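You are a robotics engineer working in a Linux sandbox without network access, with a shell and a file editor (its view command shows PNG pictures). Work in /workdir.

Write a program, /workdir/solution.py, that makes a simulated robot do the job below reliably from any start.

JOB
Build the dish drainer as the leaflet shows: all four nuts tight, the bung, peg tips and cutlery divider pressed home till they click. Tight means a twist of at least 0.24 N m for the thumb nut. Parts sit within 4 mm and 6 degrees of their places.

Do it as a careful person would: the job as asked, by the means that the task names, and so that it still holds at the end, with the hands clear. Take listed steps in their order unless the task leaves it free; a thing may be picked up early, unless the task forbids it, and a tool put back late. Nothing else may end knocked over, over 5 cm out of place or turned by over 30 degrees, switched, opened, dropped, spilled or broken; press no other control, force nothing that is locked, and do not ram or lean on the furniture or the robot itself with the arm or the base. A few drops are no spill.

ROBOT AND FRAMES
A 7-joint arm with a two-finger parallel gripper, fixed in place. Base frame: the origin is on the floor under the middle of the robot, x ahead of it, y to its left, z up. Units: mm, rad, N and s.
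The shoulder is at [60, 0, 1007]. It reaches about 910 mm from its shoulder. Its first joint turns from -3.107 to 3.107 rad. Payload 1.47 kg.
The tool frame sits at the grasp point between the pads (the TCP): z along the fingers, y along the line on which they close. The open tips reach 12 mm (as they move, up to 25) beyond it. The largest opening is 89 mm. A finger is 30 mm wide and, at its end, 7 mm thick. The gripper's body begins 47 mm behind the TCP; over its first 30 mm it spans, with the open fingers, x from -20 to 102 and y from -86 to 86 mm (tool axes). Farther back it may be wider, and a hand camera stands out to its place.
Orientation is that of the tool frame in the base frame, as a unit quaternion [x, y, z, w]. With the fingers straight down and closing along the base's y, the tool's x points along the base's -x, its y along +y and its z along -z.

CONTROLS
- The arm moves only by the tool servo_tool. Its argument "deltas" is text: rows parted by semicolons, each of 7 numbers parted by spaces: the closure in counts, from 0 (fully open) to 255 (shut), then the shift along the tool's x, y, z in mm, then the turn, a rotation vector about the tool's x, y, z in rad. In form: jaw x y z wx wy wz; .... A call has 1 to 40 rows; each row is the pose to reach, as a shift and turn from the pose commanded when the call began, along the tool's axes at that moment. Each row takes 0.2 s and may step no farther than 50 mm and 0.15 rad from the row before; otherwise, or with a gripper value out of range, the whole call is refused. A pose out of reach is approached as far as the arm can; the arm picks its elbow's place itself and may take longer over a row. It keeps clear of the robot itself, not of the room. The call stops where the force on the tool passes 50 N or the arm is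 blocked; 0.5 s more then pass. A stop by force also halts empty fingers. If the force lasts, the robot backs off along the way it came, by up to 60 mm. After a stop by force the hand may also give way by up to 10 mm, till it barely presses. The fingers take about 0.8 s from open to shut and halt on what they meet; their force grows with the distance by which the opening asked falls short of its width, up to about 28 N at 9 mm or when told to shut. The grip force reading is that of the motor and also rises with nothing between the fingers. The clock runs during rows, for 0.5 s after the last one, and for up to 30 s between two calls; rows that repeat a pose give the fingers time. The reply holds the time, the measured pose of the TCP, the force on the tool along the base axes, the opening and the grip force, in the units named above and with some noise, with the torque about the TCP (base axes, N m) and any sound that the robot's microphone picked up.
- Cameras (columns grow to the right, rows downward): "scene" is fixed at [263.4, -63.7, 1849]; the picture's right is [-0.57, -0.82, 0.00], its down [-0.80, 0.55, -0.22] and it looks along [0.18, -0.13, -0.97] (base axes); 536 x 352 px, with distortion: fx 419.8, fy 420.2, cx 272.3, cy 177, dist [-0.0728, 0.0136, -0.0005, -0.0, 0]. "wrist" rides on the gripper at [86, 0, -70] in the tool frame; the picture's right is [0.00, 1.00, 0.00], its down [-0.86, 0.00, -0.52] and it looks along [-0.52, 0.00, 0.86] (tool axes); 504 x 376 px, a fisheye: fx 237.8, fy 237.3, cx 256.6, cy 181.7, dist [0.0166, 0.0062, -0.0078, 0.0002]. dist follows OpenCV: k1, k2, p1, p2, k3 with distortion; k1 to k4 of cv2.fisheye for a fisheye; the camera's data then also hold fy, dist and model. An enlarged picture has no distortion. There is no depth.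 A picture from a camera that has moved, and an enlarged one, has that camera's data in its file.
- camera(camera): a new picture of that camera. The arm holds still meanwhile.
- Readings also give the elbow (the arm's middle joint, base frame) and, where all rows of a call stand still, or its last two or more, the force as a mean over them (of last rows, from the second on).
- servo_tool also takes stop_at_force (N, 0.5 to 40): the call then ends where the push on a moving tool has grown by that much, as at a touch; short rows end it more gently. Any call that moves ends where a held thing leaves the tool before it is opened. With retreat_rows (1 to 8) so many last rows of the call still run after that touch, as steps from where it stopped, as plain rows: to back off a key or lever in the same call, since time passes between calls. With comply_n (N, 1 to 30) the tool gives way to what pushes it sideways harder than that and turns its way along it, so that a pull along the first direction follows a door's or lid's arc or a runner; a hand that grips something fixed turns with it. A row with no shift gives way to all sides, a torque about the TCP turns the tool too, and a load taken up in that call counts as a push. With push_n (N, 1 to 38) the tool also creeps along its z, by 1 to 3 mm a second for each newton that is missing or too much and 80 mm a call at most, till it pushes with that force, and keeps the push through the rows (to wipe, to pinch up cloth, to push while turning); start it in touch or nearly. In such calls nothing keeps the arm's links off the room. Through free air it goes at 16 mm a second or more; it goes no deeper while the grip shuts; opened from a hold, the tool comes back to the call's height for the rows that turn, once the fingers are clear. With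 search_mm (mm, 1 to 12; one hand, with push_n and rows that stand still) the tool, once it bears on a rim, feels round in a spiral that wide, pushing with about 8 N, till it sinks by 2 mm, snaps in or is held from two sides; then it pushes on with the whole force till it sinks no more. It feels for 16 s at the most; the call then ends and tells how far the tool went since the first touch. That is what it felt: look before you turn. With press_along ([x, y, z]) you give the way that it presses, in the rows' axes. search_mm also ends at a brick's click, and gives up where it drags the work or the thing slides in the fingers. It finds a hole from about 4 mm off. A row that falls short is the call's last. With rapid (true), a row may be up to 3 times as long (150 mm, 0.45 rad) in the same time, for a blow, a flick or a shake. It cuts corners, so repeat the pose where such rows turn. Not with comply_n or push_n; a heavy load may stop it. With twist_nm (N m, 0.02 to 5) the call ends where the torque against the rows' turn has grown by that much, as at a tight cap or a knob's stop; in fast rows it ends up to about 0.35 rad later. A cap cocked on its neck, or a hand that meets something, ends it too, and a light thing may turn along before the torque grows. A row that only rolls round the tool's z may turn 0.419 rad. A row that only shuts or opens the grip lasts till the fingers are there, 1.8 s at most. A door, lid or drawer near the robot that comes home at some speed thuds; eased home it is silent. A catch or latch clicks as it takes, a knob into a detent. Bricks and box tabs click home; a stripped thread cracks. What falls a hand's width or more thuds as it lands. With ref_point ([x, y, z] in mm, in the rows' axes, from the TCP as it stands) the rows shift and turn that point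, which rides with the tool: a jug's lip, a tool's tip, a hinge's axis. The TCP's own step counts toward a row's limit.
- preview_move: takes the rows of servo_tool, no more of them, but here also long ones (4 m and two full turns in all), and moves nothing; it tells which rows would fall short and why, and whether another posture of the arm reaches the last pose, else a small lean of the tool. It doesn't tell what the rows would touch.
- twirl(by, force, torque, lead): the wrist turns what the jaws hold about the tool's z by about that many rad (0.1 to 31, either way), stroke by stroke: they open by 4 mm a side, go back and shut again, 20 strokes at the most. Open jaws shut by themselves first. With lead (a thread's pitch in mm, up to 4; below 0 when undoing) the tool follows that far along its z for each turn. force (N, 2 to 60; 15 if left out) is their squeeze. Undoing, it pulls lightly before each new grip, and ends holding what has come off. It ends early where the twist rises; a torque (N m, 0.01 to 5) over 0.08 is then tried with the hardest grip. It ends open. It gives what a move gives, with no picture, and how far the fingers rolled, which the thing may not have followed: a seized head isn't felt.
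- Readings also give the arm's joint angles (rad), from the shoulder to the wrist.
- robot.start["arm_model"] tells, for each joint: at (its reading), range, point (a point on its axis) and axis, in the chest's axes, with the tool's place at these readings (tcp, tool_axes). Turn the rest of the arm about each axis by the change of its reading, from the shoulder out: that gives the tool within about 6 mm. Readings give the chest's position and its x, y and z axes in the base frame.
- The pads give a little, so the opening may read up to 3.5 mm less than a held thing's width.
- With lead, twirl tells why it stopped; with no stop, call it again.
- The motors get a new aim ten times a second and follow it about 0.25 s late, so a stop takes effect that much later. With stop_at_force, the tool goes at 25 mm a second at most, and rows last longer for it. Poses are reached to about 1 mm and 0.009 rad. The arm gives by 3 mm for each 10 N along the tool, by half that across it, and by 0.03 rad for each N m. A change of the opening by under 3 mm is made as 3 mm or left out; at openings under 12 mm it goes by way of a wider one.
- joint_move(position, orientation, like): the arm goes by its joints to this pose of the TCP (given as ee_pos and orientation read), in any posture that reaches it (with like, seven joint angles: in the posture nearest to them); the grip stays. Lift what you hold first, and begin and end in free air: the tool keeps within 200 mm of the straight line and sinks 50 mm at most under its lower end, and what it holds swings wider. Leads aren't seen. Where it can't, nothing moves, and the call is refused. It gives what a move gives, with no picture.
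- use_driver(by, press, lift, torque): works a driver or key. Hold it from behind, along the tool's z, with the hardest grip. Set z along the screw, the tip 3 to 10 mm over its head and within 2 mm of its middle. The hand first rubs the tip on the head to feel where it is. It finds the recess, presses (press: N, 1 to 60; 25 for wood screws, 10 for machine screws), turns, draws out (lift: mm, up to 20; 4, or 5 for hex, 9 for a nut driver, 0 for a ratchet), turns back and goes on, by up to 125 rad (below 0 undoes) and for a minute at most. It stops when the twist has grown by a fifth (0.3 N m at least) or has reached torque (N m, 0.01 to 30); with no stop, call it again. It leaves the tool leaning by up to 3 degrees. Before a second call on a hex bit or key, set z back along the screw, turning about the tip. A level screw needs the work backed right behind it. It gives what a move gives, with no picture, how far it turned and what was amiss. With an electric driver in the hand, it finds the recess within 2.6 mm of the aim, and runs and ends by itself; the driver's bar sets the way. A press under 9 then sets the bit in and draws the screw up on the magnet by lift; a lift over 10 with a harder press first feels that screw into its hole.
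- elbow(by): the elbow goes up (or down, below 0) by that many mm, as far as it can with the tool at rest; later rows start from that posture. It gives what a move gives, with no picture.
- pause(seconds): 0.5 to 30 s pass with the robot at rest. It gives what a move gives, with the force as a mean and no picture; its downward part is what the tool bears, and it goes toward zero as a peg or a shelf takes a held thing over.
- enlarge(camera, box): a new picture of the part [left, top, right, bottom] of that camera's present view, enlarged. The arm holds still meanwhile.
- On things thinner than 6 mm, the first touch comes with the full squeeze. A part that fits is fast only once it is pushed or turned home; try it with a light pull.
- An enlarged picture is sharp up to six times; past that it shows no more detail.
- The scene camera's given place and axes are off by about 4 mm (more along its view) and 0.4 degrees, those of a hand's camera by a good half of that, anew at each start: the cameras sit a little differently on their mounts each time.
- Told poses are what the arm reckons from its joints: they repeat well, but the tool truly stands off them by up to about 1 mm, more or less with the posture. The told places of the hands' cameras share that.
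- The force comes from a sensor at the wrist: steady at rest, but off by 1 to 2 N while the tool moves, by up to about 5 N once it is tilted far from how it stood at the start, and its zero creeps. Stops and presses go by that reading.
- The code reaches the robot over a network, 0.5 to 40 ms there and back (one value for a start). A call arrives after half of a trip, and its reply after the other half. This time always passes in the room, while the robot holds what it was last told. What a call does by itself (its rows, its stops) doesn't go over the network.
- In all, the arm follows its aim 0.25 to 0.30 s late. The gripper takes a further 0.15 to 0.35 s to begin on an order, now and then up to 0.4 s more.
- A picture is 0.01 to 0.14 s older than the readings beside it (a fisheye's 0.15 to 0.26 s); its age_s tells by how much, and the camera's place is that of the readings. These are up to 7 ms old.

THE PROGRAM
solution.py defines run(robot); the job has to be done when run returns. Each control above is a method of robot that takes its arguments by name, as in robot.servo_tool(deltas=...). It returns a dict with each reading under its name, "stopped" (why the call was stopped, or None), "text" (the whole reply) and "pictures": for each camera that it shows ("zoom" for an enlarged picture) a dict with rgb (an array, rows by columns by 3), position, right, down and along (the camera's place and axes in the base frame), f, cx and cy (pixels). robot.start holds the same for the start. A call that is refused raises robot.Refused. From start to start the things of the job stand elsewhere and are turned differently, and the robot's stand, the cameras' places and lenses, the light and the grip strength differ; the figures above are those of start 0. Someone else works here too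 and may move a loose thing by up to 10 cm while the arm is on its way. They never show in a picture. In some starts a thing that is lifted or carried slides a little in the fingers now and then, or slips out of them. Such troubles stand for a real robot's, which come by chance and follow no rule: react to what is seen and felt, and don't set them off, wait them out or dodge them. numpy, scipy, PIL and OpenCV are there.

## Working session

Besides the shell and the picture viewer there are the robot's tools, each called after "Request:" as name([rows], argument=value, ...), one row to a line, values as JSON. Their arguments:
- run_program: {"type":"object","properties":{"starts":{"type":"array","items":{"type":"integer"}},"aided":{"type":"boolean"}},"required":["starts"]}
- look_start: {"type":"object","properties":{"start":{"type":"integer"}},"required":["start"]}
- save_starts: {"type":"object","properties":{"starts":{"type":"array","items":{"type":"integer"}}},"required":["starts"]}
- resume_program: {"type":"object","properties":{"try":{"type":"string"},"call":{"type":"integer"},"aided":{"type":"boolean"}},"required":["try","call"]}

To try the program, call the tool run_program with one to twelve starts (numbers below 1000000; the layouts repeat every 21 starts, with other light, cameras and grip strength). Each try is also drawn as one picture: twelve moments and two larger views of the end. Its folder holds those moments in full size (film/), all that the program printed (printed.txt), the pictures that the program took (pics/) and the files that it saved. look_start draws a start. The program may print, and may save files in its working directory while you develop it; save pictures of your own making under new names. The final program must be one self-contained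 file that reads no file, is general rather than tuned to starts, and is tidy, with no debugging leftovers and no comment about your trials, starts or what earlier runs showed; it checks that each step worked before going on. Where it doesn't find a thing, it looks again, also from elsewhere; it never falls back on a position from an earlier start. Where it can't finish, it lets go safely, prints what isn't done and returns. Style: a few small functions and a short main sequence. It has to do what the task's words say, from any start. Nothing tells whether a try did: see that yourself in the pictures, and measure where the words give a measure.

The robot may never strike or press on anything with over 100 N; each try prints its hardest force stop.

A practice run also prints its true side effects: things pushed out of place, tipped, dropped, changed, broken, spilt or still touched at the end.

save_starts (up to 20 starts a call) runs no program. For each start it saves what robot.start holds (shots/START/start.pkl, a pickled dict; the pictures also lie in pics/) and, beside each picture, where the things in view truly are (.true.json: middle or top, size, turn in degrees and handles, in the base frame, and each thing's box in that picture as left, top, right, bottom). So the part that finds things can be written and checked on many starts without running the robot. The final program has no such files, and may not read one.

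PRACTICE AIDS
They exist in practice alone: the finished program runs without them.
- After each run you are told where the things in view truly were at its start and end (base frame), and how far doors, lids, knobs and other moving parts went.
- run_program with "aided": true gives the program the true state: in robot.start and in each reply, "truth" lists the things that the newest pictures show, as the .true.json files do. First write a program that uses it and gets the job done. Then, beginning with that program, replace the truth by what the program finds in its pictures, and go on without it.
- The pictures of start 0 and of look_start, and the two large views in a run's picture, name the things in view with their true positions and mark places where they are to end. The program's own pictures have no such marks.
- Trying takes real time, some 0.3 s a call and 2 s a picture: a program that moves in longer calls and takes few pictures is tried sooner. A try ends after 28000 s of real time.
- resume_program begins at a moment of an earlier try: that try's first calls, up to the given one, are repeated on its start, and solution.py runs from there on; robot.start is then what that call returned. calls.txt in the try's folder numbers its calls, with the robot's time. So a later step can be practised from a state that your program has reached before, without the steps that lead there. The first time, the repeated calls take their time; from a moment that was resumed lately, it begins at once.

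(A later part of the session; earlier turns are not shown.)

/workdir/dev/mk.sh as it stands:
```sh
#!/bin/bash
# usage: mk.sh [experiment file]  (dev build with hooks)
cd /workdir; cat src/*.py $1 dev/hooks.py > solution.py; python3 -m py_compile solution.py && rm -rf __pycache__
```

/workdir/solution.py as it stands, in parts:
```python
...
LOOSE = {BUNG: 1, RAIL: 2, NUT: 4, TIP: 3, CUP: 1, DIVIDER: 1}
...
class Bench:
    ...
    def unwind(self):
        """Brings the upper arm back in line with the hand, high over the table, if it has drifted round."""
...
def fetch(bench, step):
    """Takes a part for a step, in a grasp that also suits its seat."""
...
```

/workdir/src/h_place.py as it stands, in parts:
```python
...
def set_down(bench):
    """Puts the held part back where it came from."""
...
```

```bash
cd /workdir; cat src/f*.py src/g*.py
```

```text
# ---------------------------------------------------------------- what stands on the table

SAFE = 125.0  # over this height nothing stands but the leaflet and the built pegs
COLUMN = np.vstack([circle(100, SHOULDER[2] + z, 15, SHOULDER[:2])[0] for z in range(-260, 100, 20)])


@dataclass(eq=False)
class Thing:
    kind: Kind
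    pose: np.ndarray
    doubt: float = 0.0  # grows each time that it was not in its place

    @property
    def cloud(self):
        return apply(self.pose, self.kind.shape.cloud)

    @property
    def solids(self):
        return self.kind.shape.placed(self.pose)

    def overlies(self, pose):
        """Whether a pose lies within its footprint."""
        footprint = cv2.convexHull(self.cloud[:, :2].astype(np.float32))
        return cv2.pointPolygonTest(footprint, tuple(float(value) for value in pose[:2, 3]), True) > -4


class Room:
    """The points that the arm must keep off, over a table at some level."""

    def __init__(self, points, level):
        self.tree, self.points, self.level = cKDTree(points), np.vstack([points, COLUMN]), level

    def gaps(self, tool, blocks):
        """How far (up to 30 mm) each block in the tool's frame, and lastly the forearm, is from the points."""
        middle = apply(tool, (0, 0, -60))
        near = apply(inv(tool), self.points[np.linalg.norm(self.points[:, :2] - middle[:2], axis=1) < 190])
        flange, wrist = wrist_of(tool)
        links = np.r_[[apply(tool, (0, 0, -170)), flange],
                      wrist + np.outer((0, 70, 140, 210), unit(SHOULDER + 200 * UP - wrist))]
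        forearm = min(self.tree.query(links)[0].min(), links[:, 2].min() - self.level) - 55
        return np.array([block.distance(near).min(initial=30) for block in blocks] + [min(forearm, 30)])

    def headroom(self, tool, blocks):
        """How far the lowest of some blocks in the tool's frame is over the table."""
        return tool[2, 3] - self.level + min(np.minimum(block.low * tool[2, :3], block.high * tool[2, :3]).sum()
                                             for block in blocks)

    def effort(self, tool, width):
        """How awkward a pose of the hand is; infinite if it cannot be taken."""
        polar, needed, blocks = to_polar(tool), stretch(tool), hand_blocks(width) + [CAMERA]
        if not 152 < needed < 646 or abs(polar[3]) > 2.6 or self.headroom(tool, blocks) < 1:
            return np.inf
        gaps = self.gaps(tool, blocks)
        if gaps.min() < 0.5:
            return np.inf
        crowding = (np.r_[1, 2, 6, 1, 2, 6, 10, 10, 20] / (gaps + 1)).sum()
        return crowding + 4 * np.linalg.norm(polar[4:]) + 0.15 * abs(polar[3]) + max(needed - 605, 175 - needed, 0) / 20


class Bench:
    """The arm, and all that it knows to be on the table."""

    def __init__(self, robot):
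        self.arm = Arm(robot)
        self.level = SHOULDER[2] - 270
        self.base = self.holder = self.leaflet = None
        self.loose, self.built = [], []  # built things have their poses in the base's frame
        self.held = None  # with its pose in the tool's frame
        self.origin = None  # where the held thing was taken from
        self.bumps = []  # points at which the fingers met something unseen

    def things(self, *but):
        fitted = [Thing(part.kind, self.base.pose @ part.pose) for part in self.built if part not in but]
        return [thing for thing in [self.base, self.holder, self.leaflet] + self.loose + fitted
                if thing and thing not in but]

    def room(self, *but):
        return Room(np.vstack([thing.cloud for thing in self.things(*but)] + self.bumps + [SHOULDER]), self.level)

    def carried(self):
        return [Thing(self.held.kind, self.arm.tool @ self.held.pose)] if self.held else []

    def covers(self, *but):
        """The solids that can stand between the camera and some things."""
        return [solid for thing in self.things(*but) + self.carried() for solid in thing.solids]

    def lacking(self, kind):
        """How many parts of a kind are not accounted for."""
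        known = sum(thing.kind is kind for thing in self.things() + self.carried())
        return sum(step.kind is kind for step in PLAN) - known

    def check_hold(self):
        """If the held part is gone, it is taken to lie where it came from or else under the hand."""
        if self.held and self.arm.width < self.held.kind.width - 6:
            lost, self.held = self.carried()[0], None
            below = shift(*lost.pose[:2, 3], self.level) @ turn(z=heading(lost.pose))
            self.loose.append(Thing(lost.kind, self.origin if apart(below, self.origin) < 30 else below))
            raise Trouble(f"the {lost.kind.name} slipped out of the fingers")

    def travel(self, goal, width=None):
        """Takes the hand to a pose, as high as it must go to clear what is in its way."""
        arm, room = self.arm, self.room()
        blocks = hand_blocks(arm.width if width is None else max(width, arm.width)) + [CAMERA]
        if self.held:
            blocks.append(Block(self.held.cloud.min(0), self.held.cloud.max(0)))
        start = arm.aim
        for height in np.arange(self.level + SAFE + 25, self.level + 460, 20):
            a, b = (within_reach(shift(z=max(height - pose[2, 3], 0)) @ pose, 635) for pose in (start, goal))
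            across = arc(a, b, wrist=arm.joints[6])
            if all(room.headroom(pose, blocks) > SAFE - 2 and room.gaps(pose, blocks).min() > 24 for pose in [a] + across):
                break
        done = arm.move(a) if a[2, 3] > start[2, 3] + 1 else True
        if done:
            if width is not None:
                arm.aim_jaw(width)
            done = arm.follow(across + descent(b[2, 3], goal))
        if not done:
            arm.rest()
        self.check_hold()
        if not done and np.abs(to_twist(inv(goal) @ arm.tool) / (4, 4, 4, 0.03, 0.03, 0.03)).max() > 1:
            raise Trouble("the arm did not get to its goal")
        if 0.6 < abs(arm.joints[2]) < 1.5:
            arm.call("elbow", by=200)

    def unwind(self):
        """Brings the upper arm back in line with the hand, high over the table, if it has drifted round."""
        arm = self.arm
        if abs(arm.joints[2]) > 0.8:
            azimuth, wrist = to_polar(arm.aim)[[0, 3]]
            self.travel(from_polar([azimuth, 460, self.level + 310, np.clip(wrist, -2, 2), 0, 0, 0]))
            arm.call("joint_move", position=arm.now["ee_pos"], orientation=arm.now["orientation"],
                     like=[azimuth, -0.07, 0, 1.88, 0, 1.33, float(np.clip(wrist, -2, 2))])


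# ---------------------------------------------------------------- finding things

def overhead(bench, azimuth, radius, height):
    """A picture down on the table, with the TCP this high over it."""
    pitch = np.clip((radius - 260) / 400, 0, 0.5)
    pose = from_polar([azimuth, max(radius, 260), bench.level + height, 0, 0, pitch, 0])
    bench.travel(within_reach(pose), None if bench.held else WIDEST)
    return bench.arm.look()


def around(bench, pose):
    """Two pictures of a place, from either side of it."""
    azimuth, radius = to_polar(pose)[:2]
    return [overhead(bench, azimuth + side / radius, radius - 110, 300) for side in (-70, 70)]


def sweep(bench, attempt):
    """Pictures of the whole table, from other places at each attempt."""
    radius, height = ((480, 380), (640, 310), (300, 310))[attempt % 3]
    azimuths = np.linspace(-0.9, 1.2, 4) if attempt == 0 else np.linspace(-1.25, 1.55, 6)
    order = 1 if bearing(bench.arm.tool[:3, 3]) < 0.15 else -1
    return [overhead(bench, azimuth, radius, height) for azimuth in azimuths[::order]]


def table_middle(bench):
    return np.r_[SHOULDER[:2] + (350, 0), bench.level]


def take_stock(bench, views, middle, radius):
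    """Brings the parts on the table up to date with some views; gives those that were not in their places."""
    lying = [part for part in bench.loose if part.kind in LOOSE]
    views = [view.behind(bench.covers(*lying)) for view in views]
    field, gone = Survey(views, np.r_[middle[:2], bench.level], radius), []
    for kind in LOOSE:
        known = [part for part in lying if part.kind is kind]
        shown = [part for part in known if np.abs(part.cloud - middle)[:, :2].max() < radius - 30
                 and any(view.behind(bench.covers(part)).shows(part.cloud, 15).mean() > 0.85 for view in views)]
        found = field.find(kind, len(known) + bench.lacking(kind) + 1) if shown or bench.lacking(kind) else []
        for part in known:
            same = [i for i, pose in enumerate(found) if apart(pose, part.pose) < 16]
            if same:
                part.pose = found.pop(same[0])
            elif part in shown:
                bench.loose.remove(part)
                gone.append(part)
        larger = [part for part in bench.loose if part.kind in LOOSE[:LOOSE.index(kind)]]
        found = [pose for pose in found if not any(part.overlies(pose) for part in larger)]
        bench.loose += [Thing(kind, pose) for pose in found[:bench.lacking(kind)]]
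    return gone


def survey(bench):
    """Finds the base, the leaflet, the holder and the loose parts."""
    views = []
    for attempt in range(3):
        views += sweep(bench, attempt)
        whole = Survey(views, table_middle(bench), 800)
        bases, holders = whole.find(BASE), whole.find(HOLDER)
        if bases and holders:
            break
    else:
        raise Trouble("the base or the holder is not to be seen")
    bench.base = Thing(BASE, bases[0])
    facing = bearing(bases[0][:3, 3]) - np.pi / 2 + np.arange(-1, 1, 0.05)
    leaflets = Survey(views, bases[0][:3, 3], 480).find(LEAFLET, yaws=facing)
    bench.leaflet = Thing(LEAFLET, leaflets[0]) if leaflets else None
    turned = [holders[0] @ turn(z=k * np.pi / 2) for k in range(4)]
    bench.holder = Thing(HOLDER, max(turned, key=lambda pose: sum(
        match(views, kind.shape, pose @ slot) for kind, slot in SLOTS)))
    bench.loose = [Thing(kind, bench.holder.pose @ slot) for kind, slot in SLOTS]
    take_stock(bench, views, table_middle(bench), 800)


def relocate(bench, fixture, pose):
    """Sets the base or the holder at a pose, level on the table, with what stands in it."""
    pose = shift(*pose[:2, 3], bench.level) @ turn(z=heading(pose))
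    for part in bench.loose:
        if fixture is bench.holder and part.kind not in LOOSE:
            part.pose = pose @ inv(fixture.pose) @ part.pose
    fixture.pose = pose


def sight_fixture(bench, fixture, view):
    """Corrects the pose of the base or the holder from a view; False if it is not there."""
    score, pose = fit([view.behind(bench.covers(fixture))], fixture.kind.shape, fixture.pose,
                      (8, 8, 2, 0.004, 0.004, 0.03), 10)
    if score > 0.45:
        relocate(bench, fixture, pose)
    return score > 0.45


def refind(bench, fixture):
    """Finds the base or the holder after it has been moved."""
    views = [view.behind(solid for thing in bench.carried() for solid in thing.solids)
             for view in around(bench, fixture.pose)]
    for pose in Survey(views, fixture.pose[:3, 3], 320).find(fixture.kind):
        spin = wrap(heading(pose) - heading(fixture.pose), fixture.kind.period)
        relocate(bench, fixture, shift(*pose[:3, 3]) @ turn(z=heading(fixture.pose) + spin))
        return
    raise Trouble(f"the {fixture.kind.name} is not to be seen")


def calibrate(bench):
    """Finds how the camera sits on the hand, from views of the base on all sides and a touch on its floor."""
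    arm, base = bench.arm, bench.base
    marks = BASE.shape.cloud[::25]
    sights = []
    bench.unwind()
    for wrist in (2.4, 0.8, -0.8, -2.4):
        polar = to_polar(base.pose @ shift(z=SAFE + 25) @ downward(0))
        bench.travel(from_polar(np.r_[polar[:3], wrist, 0, 0, 0]) @ shift(-35), 0)
        view = arm.look()
        score, pose = fit([view], BASE.shape, base.pose, (20, 20, 10, 0.02, 0.02, 0.1), 14)
        if score < 0.45:
            raise Trouble("the base is not where it was seen")
        seen = marks[view.shows(apply(pose, marks))]
        sights.append((view, seen, view.project(apply(pose, seen))))

    def misfit(x):
        pose = shift(*x[:3]) @ base.pose @ turn(z=x[3])
        gaps = [view.project(apply(view.pose @ inv(from_twist(x[4:])) @ inv(view.pose) @ pose, seen)) - pixels
                for view, seen, pixels in sights]
        return np.r_[np.concatenate(gaps).ravel(), x[4:] / (3, 3, 3, 0.005, 0.005, 0.005)]

    x = least_squares(misfit, np.zeros(10)).x
    if np.std(misfit(x)) > 1:
        raise Trouble("the views of the base do not agree")
    base.pose = shift(*x[:3]) @ base.pose @ turn(z=x[3])
    spot = frame(arm.tool[:3, :3], apply(base.pose, (-50, -10, FLOOR + tips_beyond(0))))
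    arm.move(shift(z=22) @ spot)
    if arm.move(shift(z=-22) @ spot, 1.5, stop_at_force=4):
        raise Trouble("the fingers did not meet the floor of the base")
    arm.rest()
    error = arm.tool[2, 3] - spot[2, 3]
    if abs(error) > 17:
        raise Trouble("the floor of the base is not where it was seen")
    arm.mount = shift(z=-error) @ arm.mount @ from_twist(x[4:])
    bench.level = base.pose[2, 3] + error
    rise = shift(z=bench.level - bench.holder.pose[2, 3])
    for thing in bench.things(base):
        thing.pose = rise @ thing.pose
    base.pose[2, 3] = bench.level


# ---------------------------------------------------------------- picking

PITCHES = (0, 0.15, 0.3, 0.45, 0.6, 0.75, 0.9, 1.05, -0.15, -0.3, -0.45)


def opening(kind):
    return min(kind.width + {HOOP: 7, RAIL: 8}.get(kind, 16), WIDEST)


def top(kind):
    return kind.shape.cloud[:, 2].max()


def grasps(kind):
    """The tool poses, in a part's frame, at which it can be gripped, each with a measure of its drawback."""
    long = kind.period == np.pi
    yaws = (0, np.pi) if long else np.arange(24) * np.pi / 12
    rolls = (0, -0.12, 0.12, -0.24, 0.24) if kind is HOOP else (0,)
    spots = {RAIL: [(0, 0, 0), (-40, 0, 3), (40, 0, 3)], HOOP: [(0, 0, 0), (0, 12, 2)]}.get(kind, [(0, 0, 0)])
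    for (x, z, drawback), yaw, pitch, roll in itertools.product(spots, yaws, PITCHES, rolls):
        aside = 0 if long else np.clip(25 * pitch, -8, 8)
        height = kind.tips + z + (15 - abs(aside)) * abs(np.sin(pitch)) + 7 * np.cos(pitch) + kind.width / 2 * abs(roll)
        yield drawback, shift(x, 0, height) @ downward(yaw, pitch, roll) @ shift(aside, 0, 7 - tips_beyond(kind.width))


def turns(kind):
    """The turns about its upright that leave a part as it was."""
    return [turn(z=angle) for angle in np.arange(0, 2 * np.pi - 0.01, kind.period or np.pi / 12)]


def best_seat(kind, seat, grasp, room):
    """The least effort with which a part can be set in a seat, and the seat turned to suit."""
    return min(((room.effort(seat @ spin @ grasp, kind.width + 7), seat @ spin) for spin in turns(kind)), key=first)


def best_grasp(bench, part, seat):
    """The effort and the grasp that suit both a part's place and its seat."""
    kind, room, pose = part.kind, bench.room(part), upright(part.pose, part.kind.tips + 20)
    options = sorted(((drawback + room.effort(pose @ grasp, opening(kind)), grasp)
                      for drawback, grasp in grasps(kind)), key=first)
    best, at_seat = (np.inf, None), {}
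    for cost, grasp in options:
        if cost < best[0]:
            key = grasp.tobytes() if kind.period else tuple(grasp[2].round(3))
            if key not in at_seat:
                at_seat[key] = best_seat(kind, seat, grasp, room)[0]
            best = min(best, (cost + at_seat[key], grasp), key=first)
    return best[0] + part.doubt, best[1]


def choose(bench, step):
    """The part that is easiest to take for a step, and its grasp; the table is searched if none is known."""
    for attempt in range(4):
        parts = [part for part in bench.loose if part.kind is step.kind]
        if parts:
            break
        if attempt == 3:
            raise Trouble(f"no {step.kind.name} is to be seen")
        take_stock(bench, sweep(bench, attempt), table_middle(bench), 800)
    cost, grasp, part = min((best_grasp(bench, part, bench.base.pose @ step.seat) + (part,) for part in parts), key=first)
    if cost == np.inf:
        take_stock(bench, around(bench, part.pose), part.pose[:3, 3], 300)
        raise Trouble(f"the {step.kind.name} is out of reach or hemmed in")
    return part, grasp


def review(bench, part):
    """Looks down on a part and its surroundings, and finds again what has been moved."""
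    view = bench.arm.look()
    if part.kind not in LOOSE and not sight_fixture(bench, bench.holder, view):
        refind(bench, bench.holder)
    for gone in take_stock(bench, [view], part.pose[:3, 3], 240):
        if bench.lacking(gone.kind):
            take_stock(bench, around(bench, gone.pose), gone.pose[:3, 3], 300)


def sight(bench, part):
    """Looks closely at a loose part and corrects its pose; False if it is not there."""
    kind, arm = part.kind, bench.arm
    view = arm.look() if kind is RAIL else arm.zoom(part.cloud[part.cloud[:, 2] > part.cloud[:, 2].max() - 45], 16)
    spread = {HOOP: (1.5, 1.5, 0, 0.1, 0.005, 0.02), PEG: (1.5, 1.5, 0, 0.02, 0.02, 0)}.get(
        kind, (10, 10, 0, 0, 0, 0.05 * bool(kind.period)))
    guesses = [part.pose @ turn(x=angle) for angle in (np.arange(-3, 4) * 0.05 if kind is HOOP else (0,))]
    score, pose = fit([view.behind(bench.covers(part))], kind.shape, part.pose, spread, 8, guesses=guesses)
    if score > 0.55:
        part.pose = pose
    return score > 0.55


def upright(pose, height):
    """The pose stood up straight about its point at this height."""
    return shift(*apply(pose, (0, 0, height))) @ turn(z=heading(pose)) @ shift(z=-height)


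def approach(bench, step):
    """Brings the open hand round a part for a step, in a grasp that also suits its seat."""
    kind, arm = step.kind, bench.arm
    part, grasp = choose(bench, step)
    over = top(kind) - kind.tips + 10
    bench.travel(within_reach(shift(z=max(SAFE - kind.tips, over + 25)) @ part.pose @ grasp, 635), opening(kind))
    review(bench, part)
    part, grasp = choose(bench, step)
    bench.travel(shift(z=over) @ upright(part.pose, kind.tips + 20) @ grasp, opening(kind))
    if not sight(bench, part):
        part.doubt += 1
        if kind in LOOSE and part.doubt > 1:
            bench.loose.remove(part)
        raise Trouble(f"the {kind.name} is not where it was")
    goal = upright(part.pose, kind.tips + 20) @ grasp
    arm.settle(shift(z=over - 5) @ goal)
    if arm.halted or not arm.lift(5 - over, 5, stop_at_force=8):
        bench.bumps.append(apply(arm.fingertips, np.outer((1, -1), (0, arm.width / 2 + 6, 0))))
        raise Trouble(f"the fingers met something on their way to the {kind.name}")
    return part


def fetch(bench, step):
    """Takes a part for a step and lifts it clear."""
    kind, arm = step.kind, bench.arm
    part = approach(bench, step)
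    arm.grip(0)
    if not kind.width - 5 < arm.width < kind.width + 2:
        arm.grip(opening(kind))
        raise Trouble(f"the fingers missed the {kind.name}")
    bench.loose.remove(part)
    bench.origin, pose = part.pose, inv(arm.tool) @ part.pose
    bench.held = Thing(kind, shift(y=-grip_point(kind, pose)[1]) @ pose)
    arm.lift(24, 8)
    bench.check_hold()


def grip_point(kind, pose):
    return apply(pose, (0, 0, 95 if kind is HOOP else kind.tips + 8))


def squeezed(held, width):
    """The shape of a soft part in the fingers."""
    across = held.pose[1, :3]
    pressed = frame(np.eye(3) - max(1 - (width + 0.3) / held.kind.width, 0) * np.outer(across, across), 0)
    return Shape(held.kind.shape.placed(pressed), held.kind.shape.step)


def sight_held(bench):
    """Looks at the part in the fingers and corrects its pose, also after it has slid or swung."""
    held, arm = bench.held, bench.arm
    arm.rest()
    bench.check_hold()
    kind, expected = held.kind, arm.tool @ held.pose
    shape = squeezed(held, arm.width) if kind is TIP else kind.shape
    views = [arm.look() if kind is RAIL else arm.zoom(apply(expected, kind.shape.cloud), 12)]
    about = shift(*grip_point(kind, expected)) @ downward(heading(arm.tool))
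    plane, roll = about[:3, [0, 2]].T, 0.1 if kind is HOOP else 0.008
    swings = itertools.product(np.arange(-5, 6) * 0.06 if kind is HOOP else (0,), np.arange(-4, 5) * 0.06)
    guesses = [about @ turn(*swing) @ inv(about) @ expected for swing in swings]
    fits = [fit(views, shape, expected, (0.7, 0.2, 0.3, roll, 0.015, 0.01), 1.5, about, plane=plane),
            fit(views, shape, expected, (0, 0.2, 6, roll, 0.015, 0.01), 14, about, plane=plane * [[0], [1]]),
            fit(views, shape, expected, (1.5, 0.2, 6, roll, 0.15, 0.01), 14, about, guesses, plane)]
    score, pose = max(((score - 0.04 * freedom, pose) for freedom, (score, pose) in enumerate(fits)), key=first)
    if score > 0.3:
        held.pose = inv(arm.tool) @ pose
```

```bash
cd /workdir; cat src/h*.py
```

```text
# ---------------------------------------------------------------- placing

LEAD, FREE_RUN = 1.25, 18.2  # the nuts' pitch (mm), and how far they spin before they near the rail (rad)
TIGHT, TIGHT_ENOUGH = 0.33, 0.28  # N m


class Missed(Trouble):
    """The held part did not find its way in."""


def bring(bench, step):
    """Carries the held part over its place on the base; gives its seat, turned to suit the hand."""
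    held, base = bench.held, bench.base
    for _ in range(3):
        cost, seat = best_seat(step.kind, base.pose @ step.seat, inv(held.pose), bench.room())
        if cost == np.inf:
            set_down(bench)
            raise Trouble(f"the {step.kind.name} does not go in as it is held")
        local = inv(base.pose) @ seat
        height = max([step.entry + 22] + [part.cloud[:, 2].max() - local[2, 3] + 22 for part in bench.built])
        bench.travel(within_reach(shift(z=height) @ seat @ inv(held.pose), 635))
        if sight_fixture(bench, base, bench.arm.look()):
            return base.pose @ local
        refind(bench, base)
    raise Trouble("the base does not show clearly")


def sight_seat(bench, step, seat):
    """The pose of a seat, from a close look at what the part goes onto."""
    if step.host is None:
        return seat
    rim = step.host.cloud[step.host.cloud[:, 2] > step.entry - 6]
    view = bench.arm.zoom(apply(seat, rim[np.abs(rim[:, :2]).max(1) < 60]), 8).behind(bench.carried()[0].solids)
    sway = 0.02 * (step.kind is TIP)
    score, pose = fit([view], step.host, seat, (3, 3, 0, sway, sway, 0.01 * (step.kind is HOOP)), 5 if sway else 3)
    if score < 0.3:
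        raise Trouble(f"the seat of the {step.kind.name} does not show clearly")
    return upright(pose, step.entry)


def line_up(bench, step, seat):
    """Looks at the held part and at its seat from just above it; gives the seat as seen."""
    held, arm = bench.held, bench.arm
    hover = shift(z=step.entry + 20) @ seat @ inv(held.pose)
    back = -24 * to_polar(hover)[5] * unit(hover[:3, 0] * (1, 1, 0))
    arm.follow(descent(arm.aim[2, 3], shift(*back) @ hover))
    sight_held(bench)
    seat = sight_seat(bench, step, seat)
    if bench.room().effort(seat @ inv(held.pose), step.kind.width) == np.inf:
        raise Trouble(f"the {step.kind.name} has swung in the fingers")
    return seat


def on_both_studs(arm):
    """Lowers a rail over the ends of its studs; False if one of them bears it up."""
    before = np.array(arm.now["torque"])
    return arm.lift(-8, 2, stop_at_force=6) and abs((arm.now["torque"] - before) @ arm.tool[:3, 1]) < 0.13


def insert(bench, step, seat, misses):
    """Lowers the held part into its host; after misses it turns a long part a little and feels round with others."""
    kind, arm, long = step.kind, bench.arm, step.kind.period == np.pi
    spin = 0.009 * long * (0, 0, 1, -1)[misses % 4]
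    goal = seat @ turn(z=spin) @ inv(bench.held.pose)

    def height():
        return arm.tool[2, 3] - goal[2, 3]

    arm.settle(shift(z=step.entry + 4) @ goal)
    if kind is not RAIL or on_both_studs(arm):
        arm.lift(-height() - 8, 2, stop_at_force=6)
        if step.entered < height() < step.entry - 5:
            arm.lift(-height() - 8, 2, stop_at_force=14)
        elif height() > step.entered and misses and not long:
            arm.rows([np.zeros(6)] * 3, push_n=10, search_mm=4, press_along=list(-arm.tool[2, :3]))
    bench.check_hold()
    if not -6 < height() < step.entered:
        drawn_out = arm.lift(step.entry + 10 - height(), 3, stop_at_force=12 if height() > step.entry - 5 else 7)
        bench.check_hold()
        if drawn_out or height() > step.entry - 5:
            raise Missed(f"the {kind.name} did not go in")


def press(arm, force, depth):
    """Pushes straight down until there is a click, the force is reached or the hand has sunk this deep."""
    start, zero = arm.tool[:3, 3], np.array(arm.now["force"])
    heard, push = len(arm.sounds), np.zeros(3)
    while len(arm.sounds) == heard and push[2] < force and arm.tool[2, 3] > start[2] - depth:
        across = 0.7 * (start - arm.tool[:3, 3] + 0.25 * push)[:2]
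        if not arm.move(shift(*across, -np.clip(0.5 * (force + 3 - push[2]), 2, 7)) @ arm.aim, 3):
            break
        push = arm.now["force"] - zero
    arm.move(frame(arm.aim[:3, :3], np.r_[start[:2], arm.tool[2, 3]]), 10)


def release(bench):
    kind, bench.held = bench.held.kind, None
    bench.arm.grip(min(kind.width + 11, opening(kind)))


def step_back(arm, kind):
    arm.lift(top(kind) - kind.tips + 18, 15)


def press_from_above(bench, part, pose, force):
    """Presses a part that stands at a pose in its seat with the shut fingertips."""
    arm, room = bench.arm, bench.room(part)
    head = shift(*apply(pose, (0, 0, top(part.kind))))
    tools = [head @ downward(yaw, pitch) @ shift(z=-tips_beyond(0))
             for yaw in heading(pose) + np.arange(12) * np.pi / 6 for pitch in (0, 0.15, 0.3)]
    tool = min(tools, key=lambda pose: room.effort(pose, 0))
    bench.travel(shift(z=45) @ tool, 0)
    arm.settle(shift(z=12) @ tool)
    arm.lift(-20, 2, stop_at_force=4)
    press(arm, force, 8 if part.kind in CLICKING else 30)
    arm.lift(30, 15)


def free_sweep(bench, part, tool):
    """The range of the wrist's turn, about its present one, in which the hand clears everything."""
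    polar, room = to_polar(tool), bench.room(part)
    blocks = [block for block in hand_blocks(part.kind.width + 11) + [CAMERA] if block.high[2] < 0]
    ends = []
    for way in (-0.1, 0.1):
        end = polar[3]
        while abs(end + way) < 2.5 or way * end < 0:
            if room.gaps(from_polar(np.r_[polar[:3], end + way, 0, 0, 0]), blocks).min() < 6:
                break
            end += way
        ends.append(end)
    return ends


def final_twist(arm, zero):
    """Turns the gripped nut in small steps; gives the greatest twist that it took."""
    most = 0.0
    for k in range(24):
        arm.roll(0.036)
        most = max(most, arm.now["torque"][2] - zero)
        if most > TIGHT or (k > 7 and most < 0.1):
            break
    return most


def tighten(bench, part, seat):
    """Spins a nut down its stud, stroke by stroke, and turns it until the twist shows it tight; False if not."""
    arm, spun, snug, twist = bench.arm, 0.0, False, 0.0
    arm.move(shift(*seat[:3, 3]) @ shift(z=NUT.tips + 4 + tips_beyond(NUT.width)) @ downward(heading(arm.aim)))
    low, high = free_sweep(bench, part, arm.aim)
    for _ in range(30):
        back = low - to_polar(arm.aim)[3]
        arm.roll(max(back, -1.0) if snug else back)
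        if snug:
            arm.rest()
        zero, before = arm.now["torque"][2], to_polar(arm.aim)[3]
        arm.grip(0)
        gripped = arm.width > NUT.width - 5
        if gripped and snug:
            twist = final_twist(arm, zero)
            snug = twist > 0.1
        elif gripped and spun < FREE_RUN - 0.05:
            snug = not arm.roll(min(high - low, FREE_RUN - spun), lead=LEAD, twist_nm=0.2)
        elif gripped:
            snug = not arm.roll(min(high - low, 2.0), 0.05, LEAD * (spun < 22), twist_nm=0.13)
        spun += to_polar(arm.tool)[3] - before
        arm.grip(NUT.width + 11)
        if twist > TIGHT_ENOUGH or not gripped:
            break
    return twist > TIGHT_ENOUGH


def inspect(bench, part):
    """The pose of a part in its seat, as seen from here or else from higher up; None if it is not there."""
    kind, arm, seat = part.kind, bench.arm, bench.base.pose @ part.pose
    sway = 0.04 if kind in (HOOP, PEG) else 0.015
    spread = (0.4, 0.4, 6, sway, sway, 0.02 * bool(kind.period))
    guesses = [seat @ turn(x=angle) for angle in ((-0.05, 0, 0.05) if kind is HOOP else (0,))]
    for reach in (8, 30):
        view = arm.look() if kind is RAIL else arm.zoom(apply(seat, kind.shape.cloud), 2 + reach)
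        score, pose = fit([view.behind(bench.covers(part))], kind.shape, seat, spread, reach, guesses=guesses,
                          plane=np.array([UP, arm.tool[:3, 1]]))
        if score > 0.5:
            return pose
        bench.travel(within_reach(shift(z=50) @ arm.aim, 635))
        if not sight_fixture(bench, bench.base, arm.look()):
            refind(bench, bench.base)
        seat = bench.base.pose @ part.pose
    return None


def secure(bench, part, heard):
    """Sees to it that a part which has been let go in its seat is down, and tight or clicked where it must be."""
    kind, arm, seat = part.kind, bench.arm, bench.base.pose @ part.pose
    tight = kind is not NUT or tighten(bench, part, seat)
    step_back(arm, kind)
    for attempt in range(4):
        pose = inspect(bench, part)
        if pose is None:
            bench.built.remove(part)
            raise Trouble(f"the {kind.name} is not in its place")
        down = pose[2, 3] - seat[2, 3] < 3
        if down and tight and (kind not in CLICKING or "snap" in arm.sounds[heard:]):
            return
        if kind is NUT:
            tight = tighten(bench, part, seat)
            step_back(arm, kind)
        elif attempt < 3:
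            press_from_above(bench, part, pose, 44 if kind in CLICKING else 20)
    raise Trouble(f"the {kind.name} does not go home")


def place(bench, step, misses):
    """Sets the held part in its seat and lets it go; gives it as a part of the drainer."""
    arm, heard = bench.arm, len(bench.arm.sounds)
    seat = line_up(bench, step, bring(bench, step))
    insert(bench, step, seat, misses)
    if step.kind in CLICKING and "snap" not in arm.sounds[heard:]:
        press(arm, 40, step.entered + 3)
    bench.built.append(Thing(step.kind, inv(bench.base.pose) @ seat))
    release(bench)


def set_down(bench):
    """Puts the held part back where it came from."""
    kind, arm = bench.held.kind, bench.arm
    home = best_seat(kind, upright(bench.origin, 0), inv(bench.held.pose), bench.room())[1]
    bench.travel(shift(z=30) @ home @ inv(bench.held.pose))
    sight_held(bench)
    arm.settle(shift(z=22) @ home @ inv(bench.held.pose))
    arm.lift(-32, 2, stop_at_force=5)
    release(bench)
    bench.loose.append(Thing(kind, home))
    step_back(arm, kind)


# ---------------------------------------------------------------- the job

def prepare(bench):
    for _ in range(3):
        try:
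            survey(bench)
            return calibrate(bench)
        except Trouble as trouble:
            print("looking again:", trouble)
    raise Trouble("the table could not be surveyed")


def build(bench, step):
    """Does one step of the leaflet, trying again after a mishap."""
    count, misses, bench.bumps = len(bench.built), 0, []
    for _ in range(12):
        try:
            if len(bench.built) == count:
                bench.unwind()
                if not bench.held:
                    fetch(bench, step)
                heard = len(bench.arm.sounds)
                place(bench, step, misses)
            return secure(bench, bench.built[-1], heard)
        except Trouble as trouble:
            print("trying again:", trouble)
            misses += isinstance(trouble, Missed)
            if isinstance(trouble, Missed) and misses % 4 == 0 and step.kind in LOOSE:
                set_down(bench)
    raise Trouble(f"the {step.kind.name} could not be fitted")


def withdraw(bench):
    """Puts down whatever is held and takes the hand clear."""
    try:
        if bench.held:
            set_down(bench)
        bench.travel(from_polar([bearing(bench.arm.aim[:3, 3]), 400, bench.level + 320, 0, 0, 0, 0]))
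    except Trouble as trouble:
        print("the hand is not clear:", trouble)


def run(robot):
    bench, done = Bench(robot), 0
    try:
        prepare(bench)
        for step in PLAN:
            build(bench, step)
            done += 1
    except Trouble as trouble:
        print(f"stopped: {trouble}; not done:", ", ".join(step.kind.name for step in PLAN[done:]))
    withdraw(bench)
```

```bash
cd /workdir; python3 - <<'E'
import re
p='src/h_place.py'; s=open(p).read()
s=s.replace('"""Sets the held part in its seat and lets it go; gives it as a part of the drainer."""','"""Sets the held part in its seat and lets it go."""')
s=s.replace('''                bench.unwind()
                if not bench.held:
                    fetch(bench, step)
''','''                if bench.held and misses == 4:
                    misses = 0
                    set_down(bench)
                bench.unwind()
                if not bench.held:
                    fetch(bench, step)
''')
s=s.replace('''            misses += isinstance(trouble, Missed)
            if isinstance(trouble, Missed) and misses % 4 == 0 and step.kind in LOOSE:
                set_down(bench)
''','''            misses += isinstance(trouble, Missed)
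''')
s=s.replace("if bench.held and misses == 4:","if bench.held and misses == 4 and step.kind in LOOSE:")
open(p,'w').write(s)
E
dev/mk.sh; wc -l solution.py
```

```text
1619 solution.py
```

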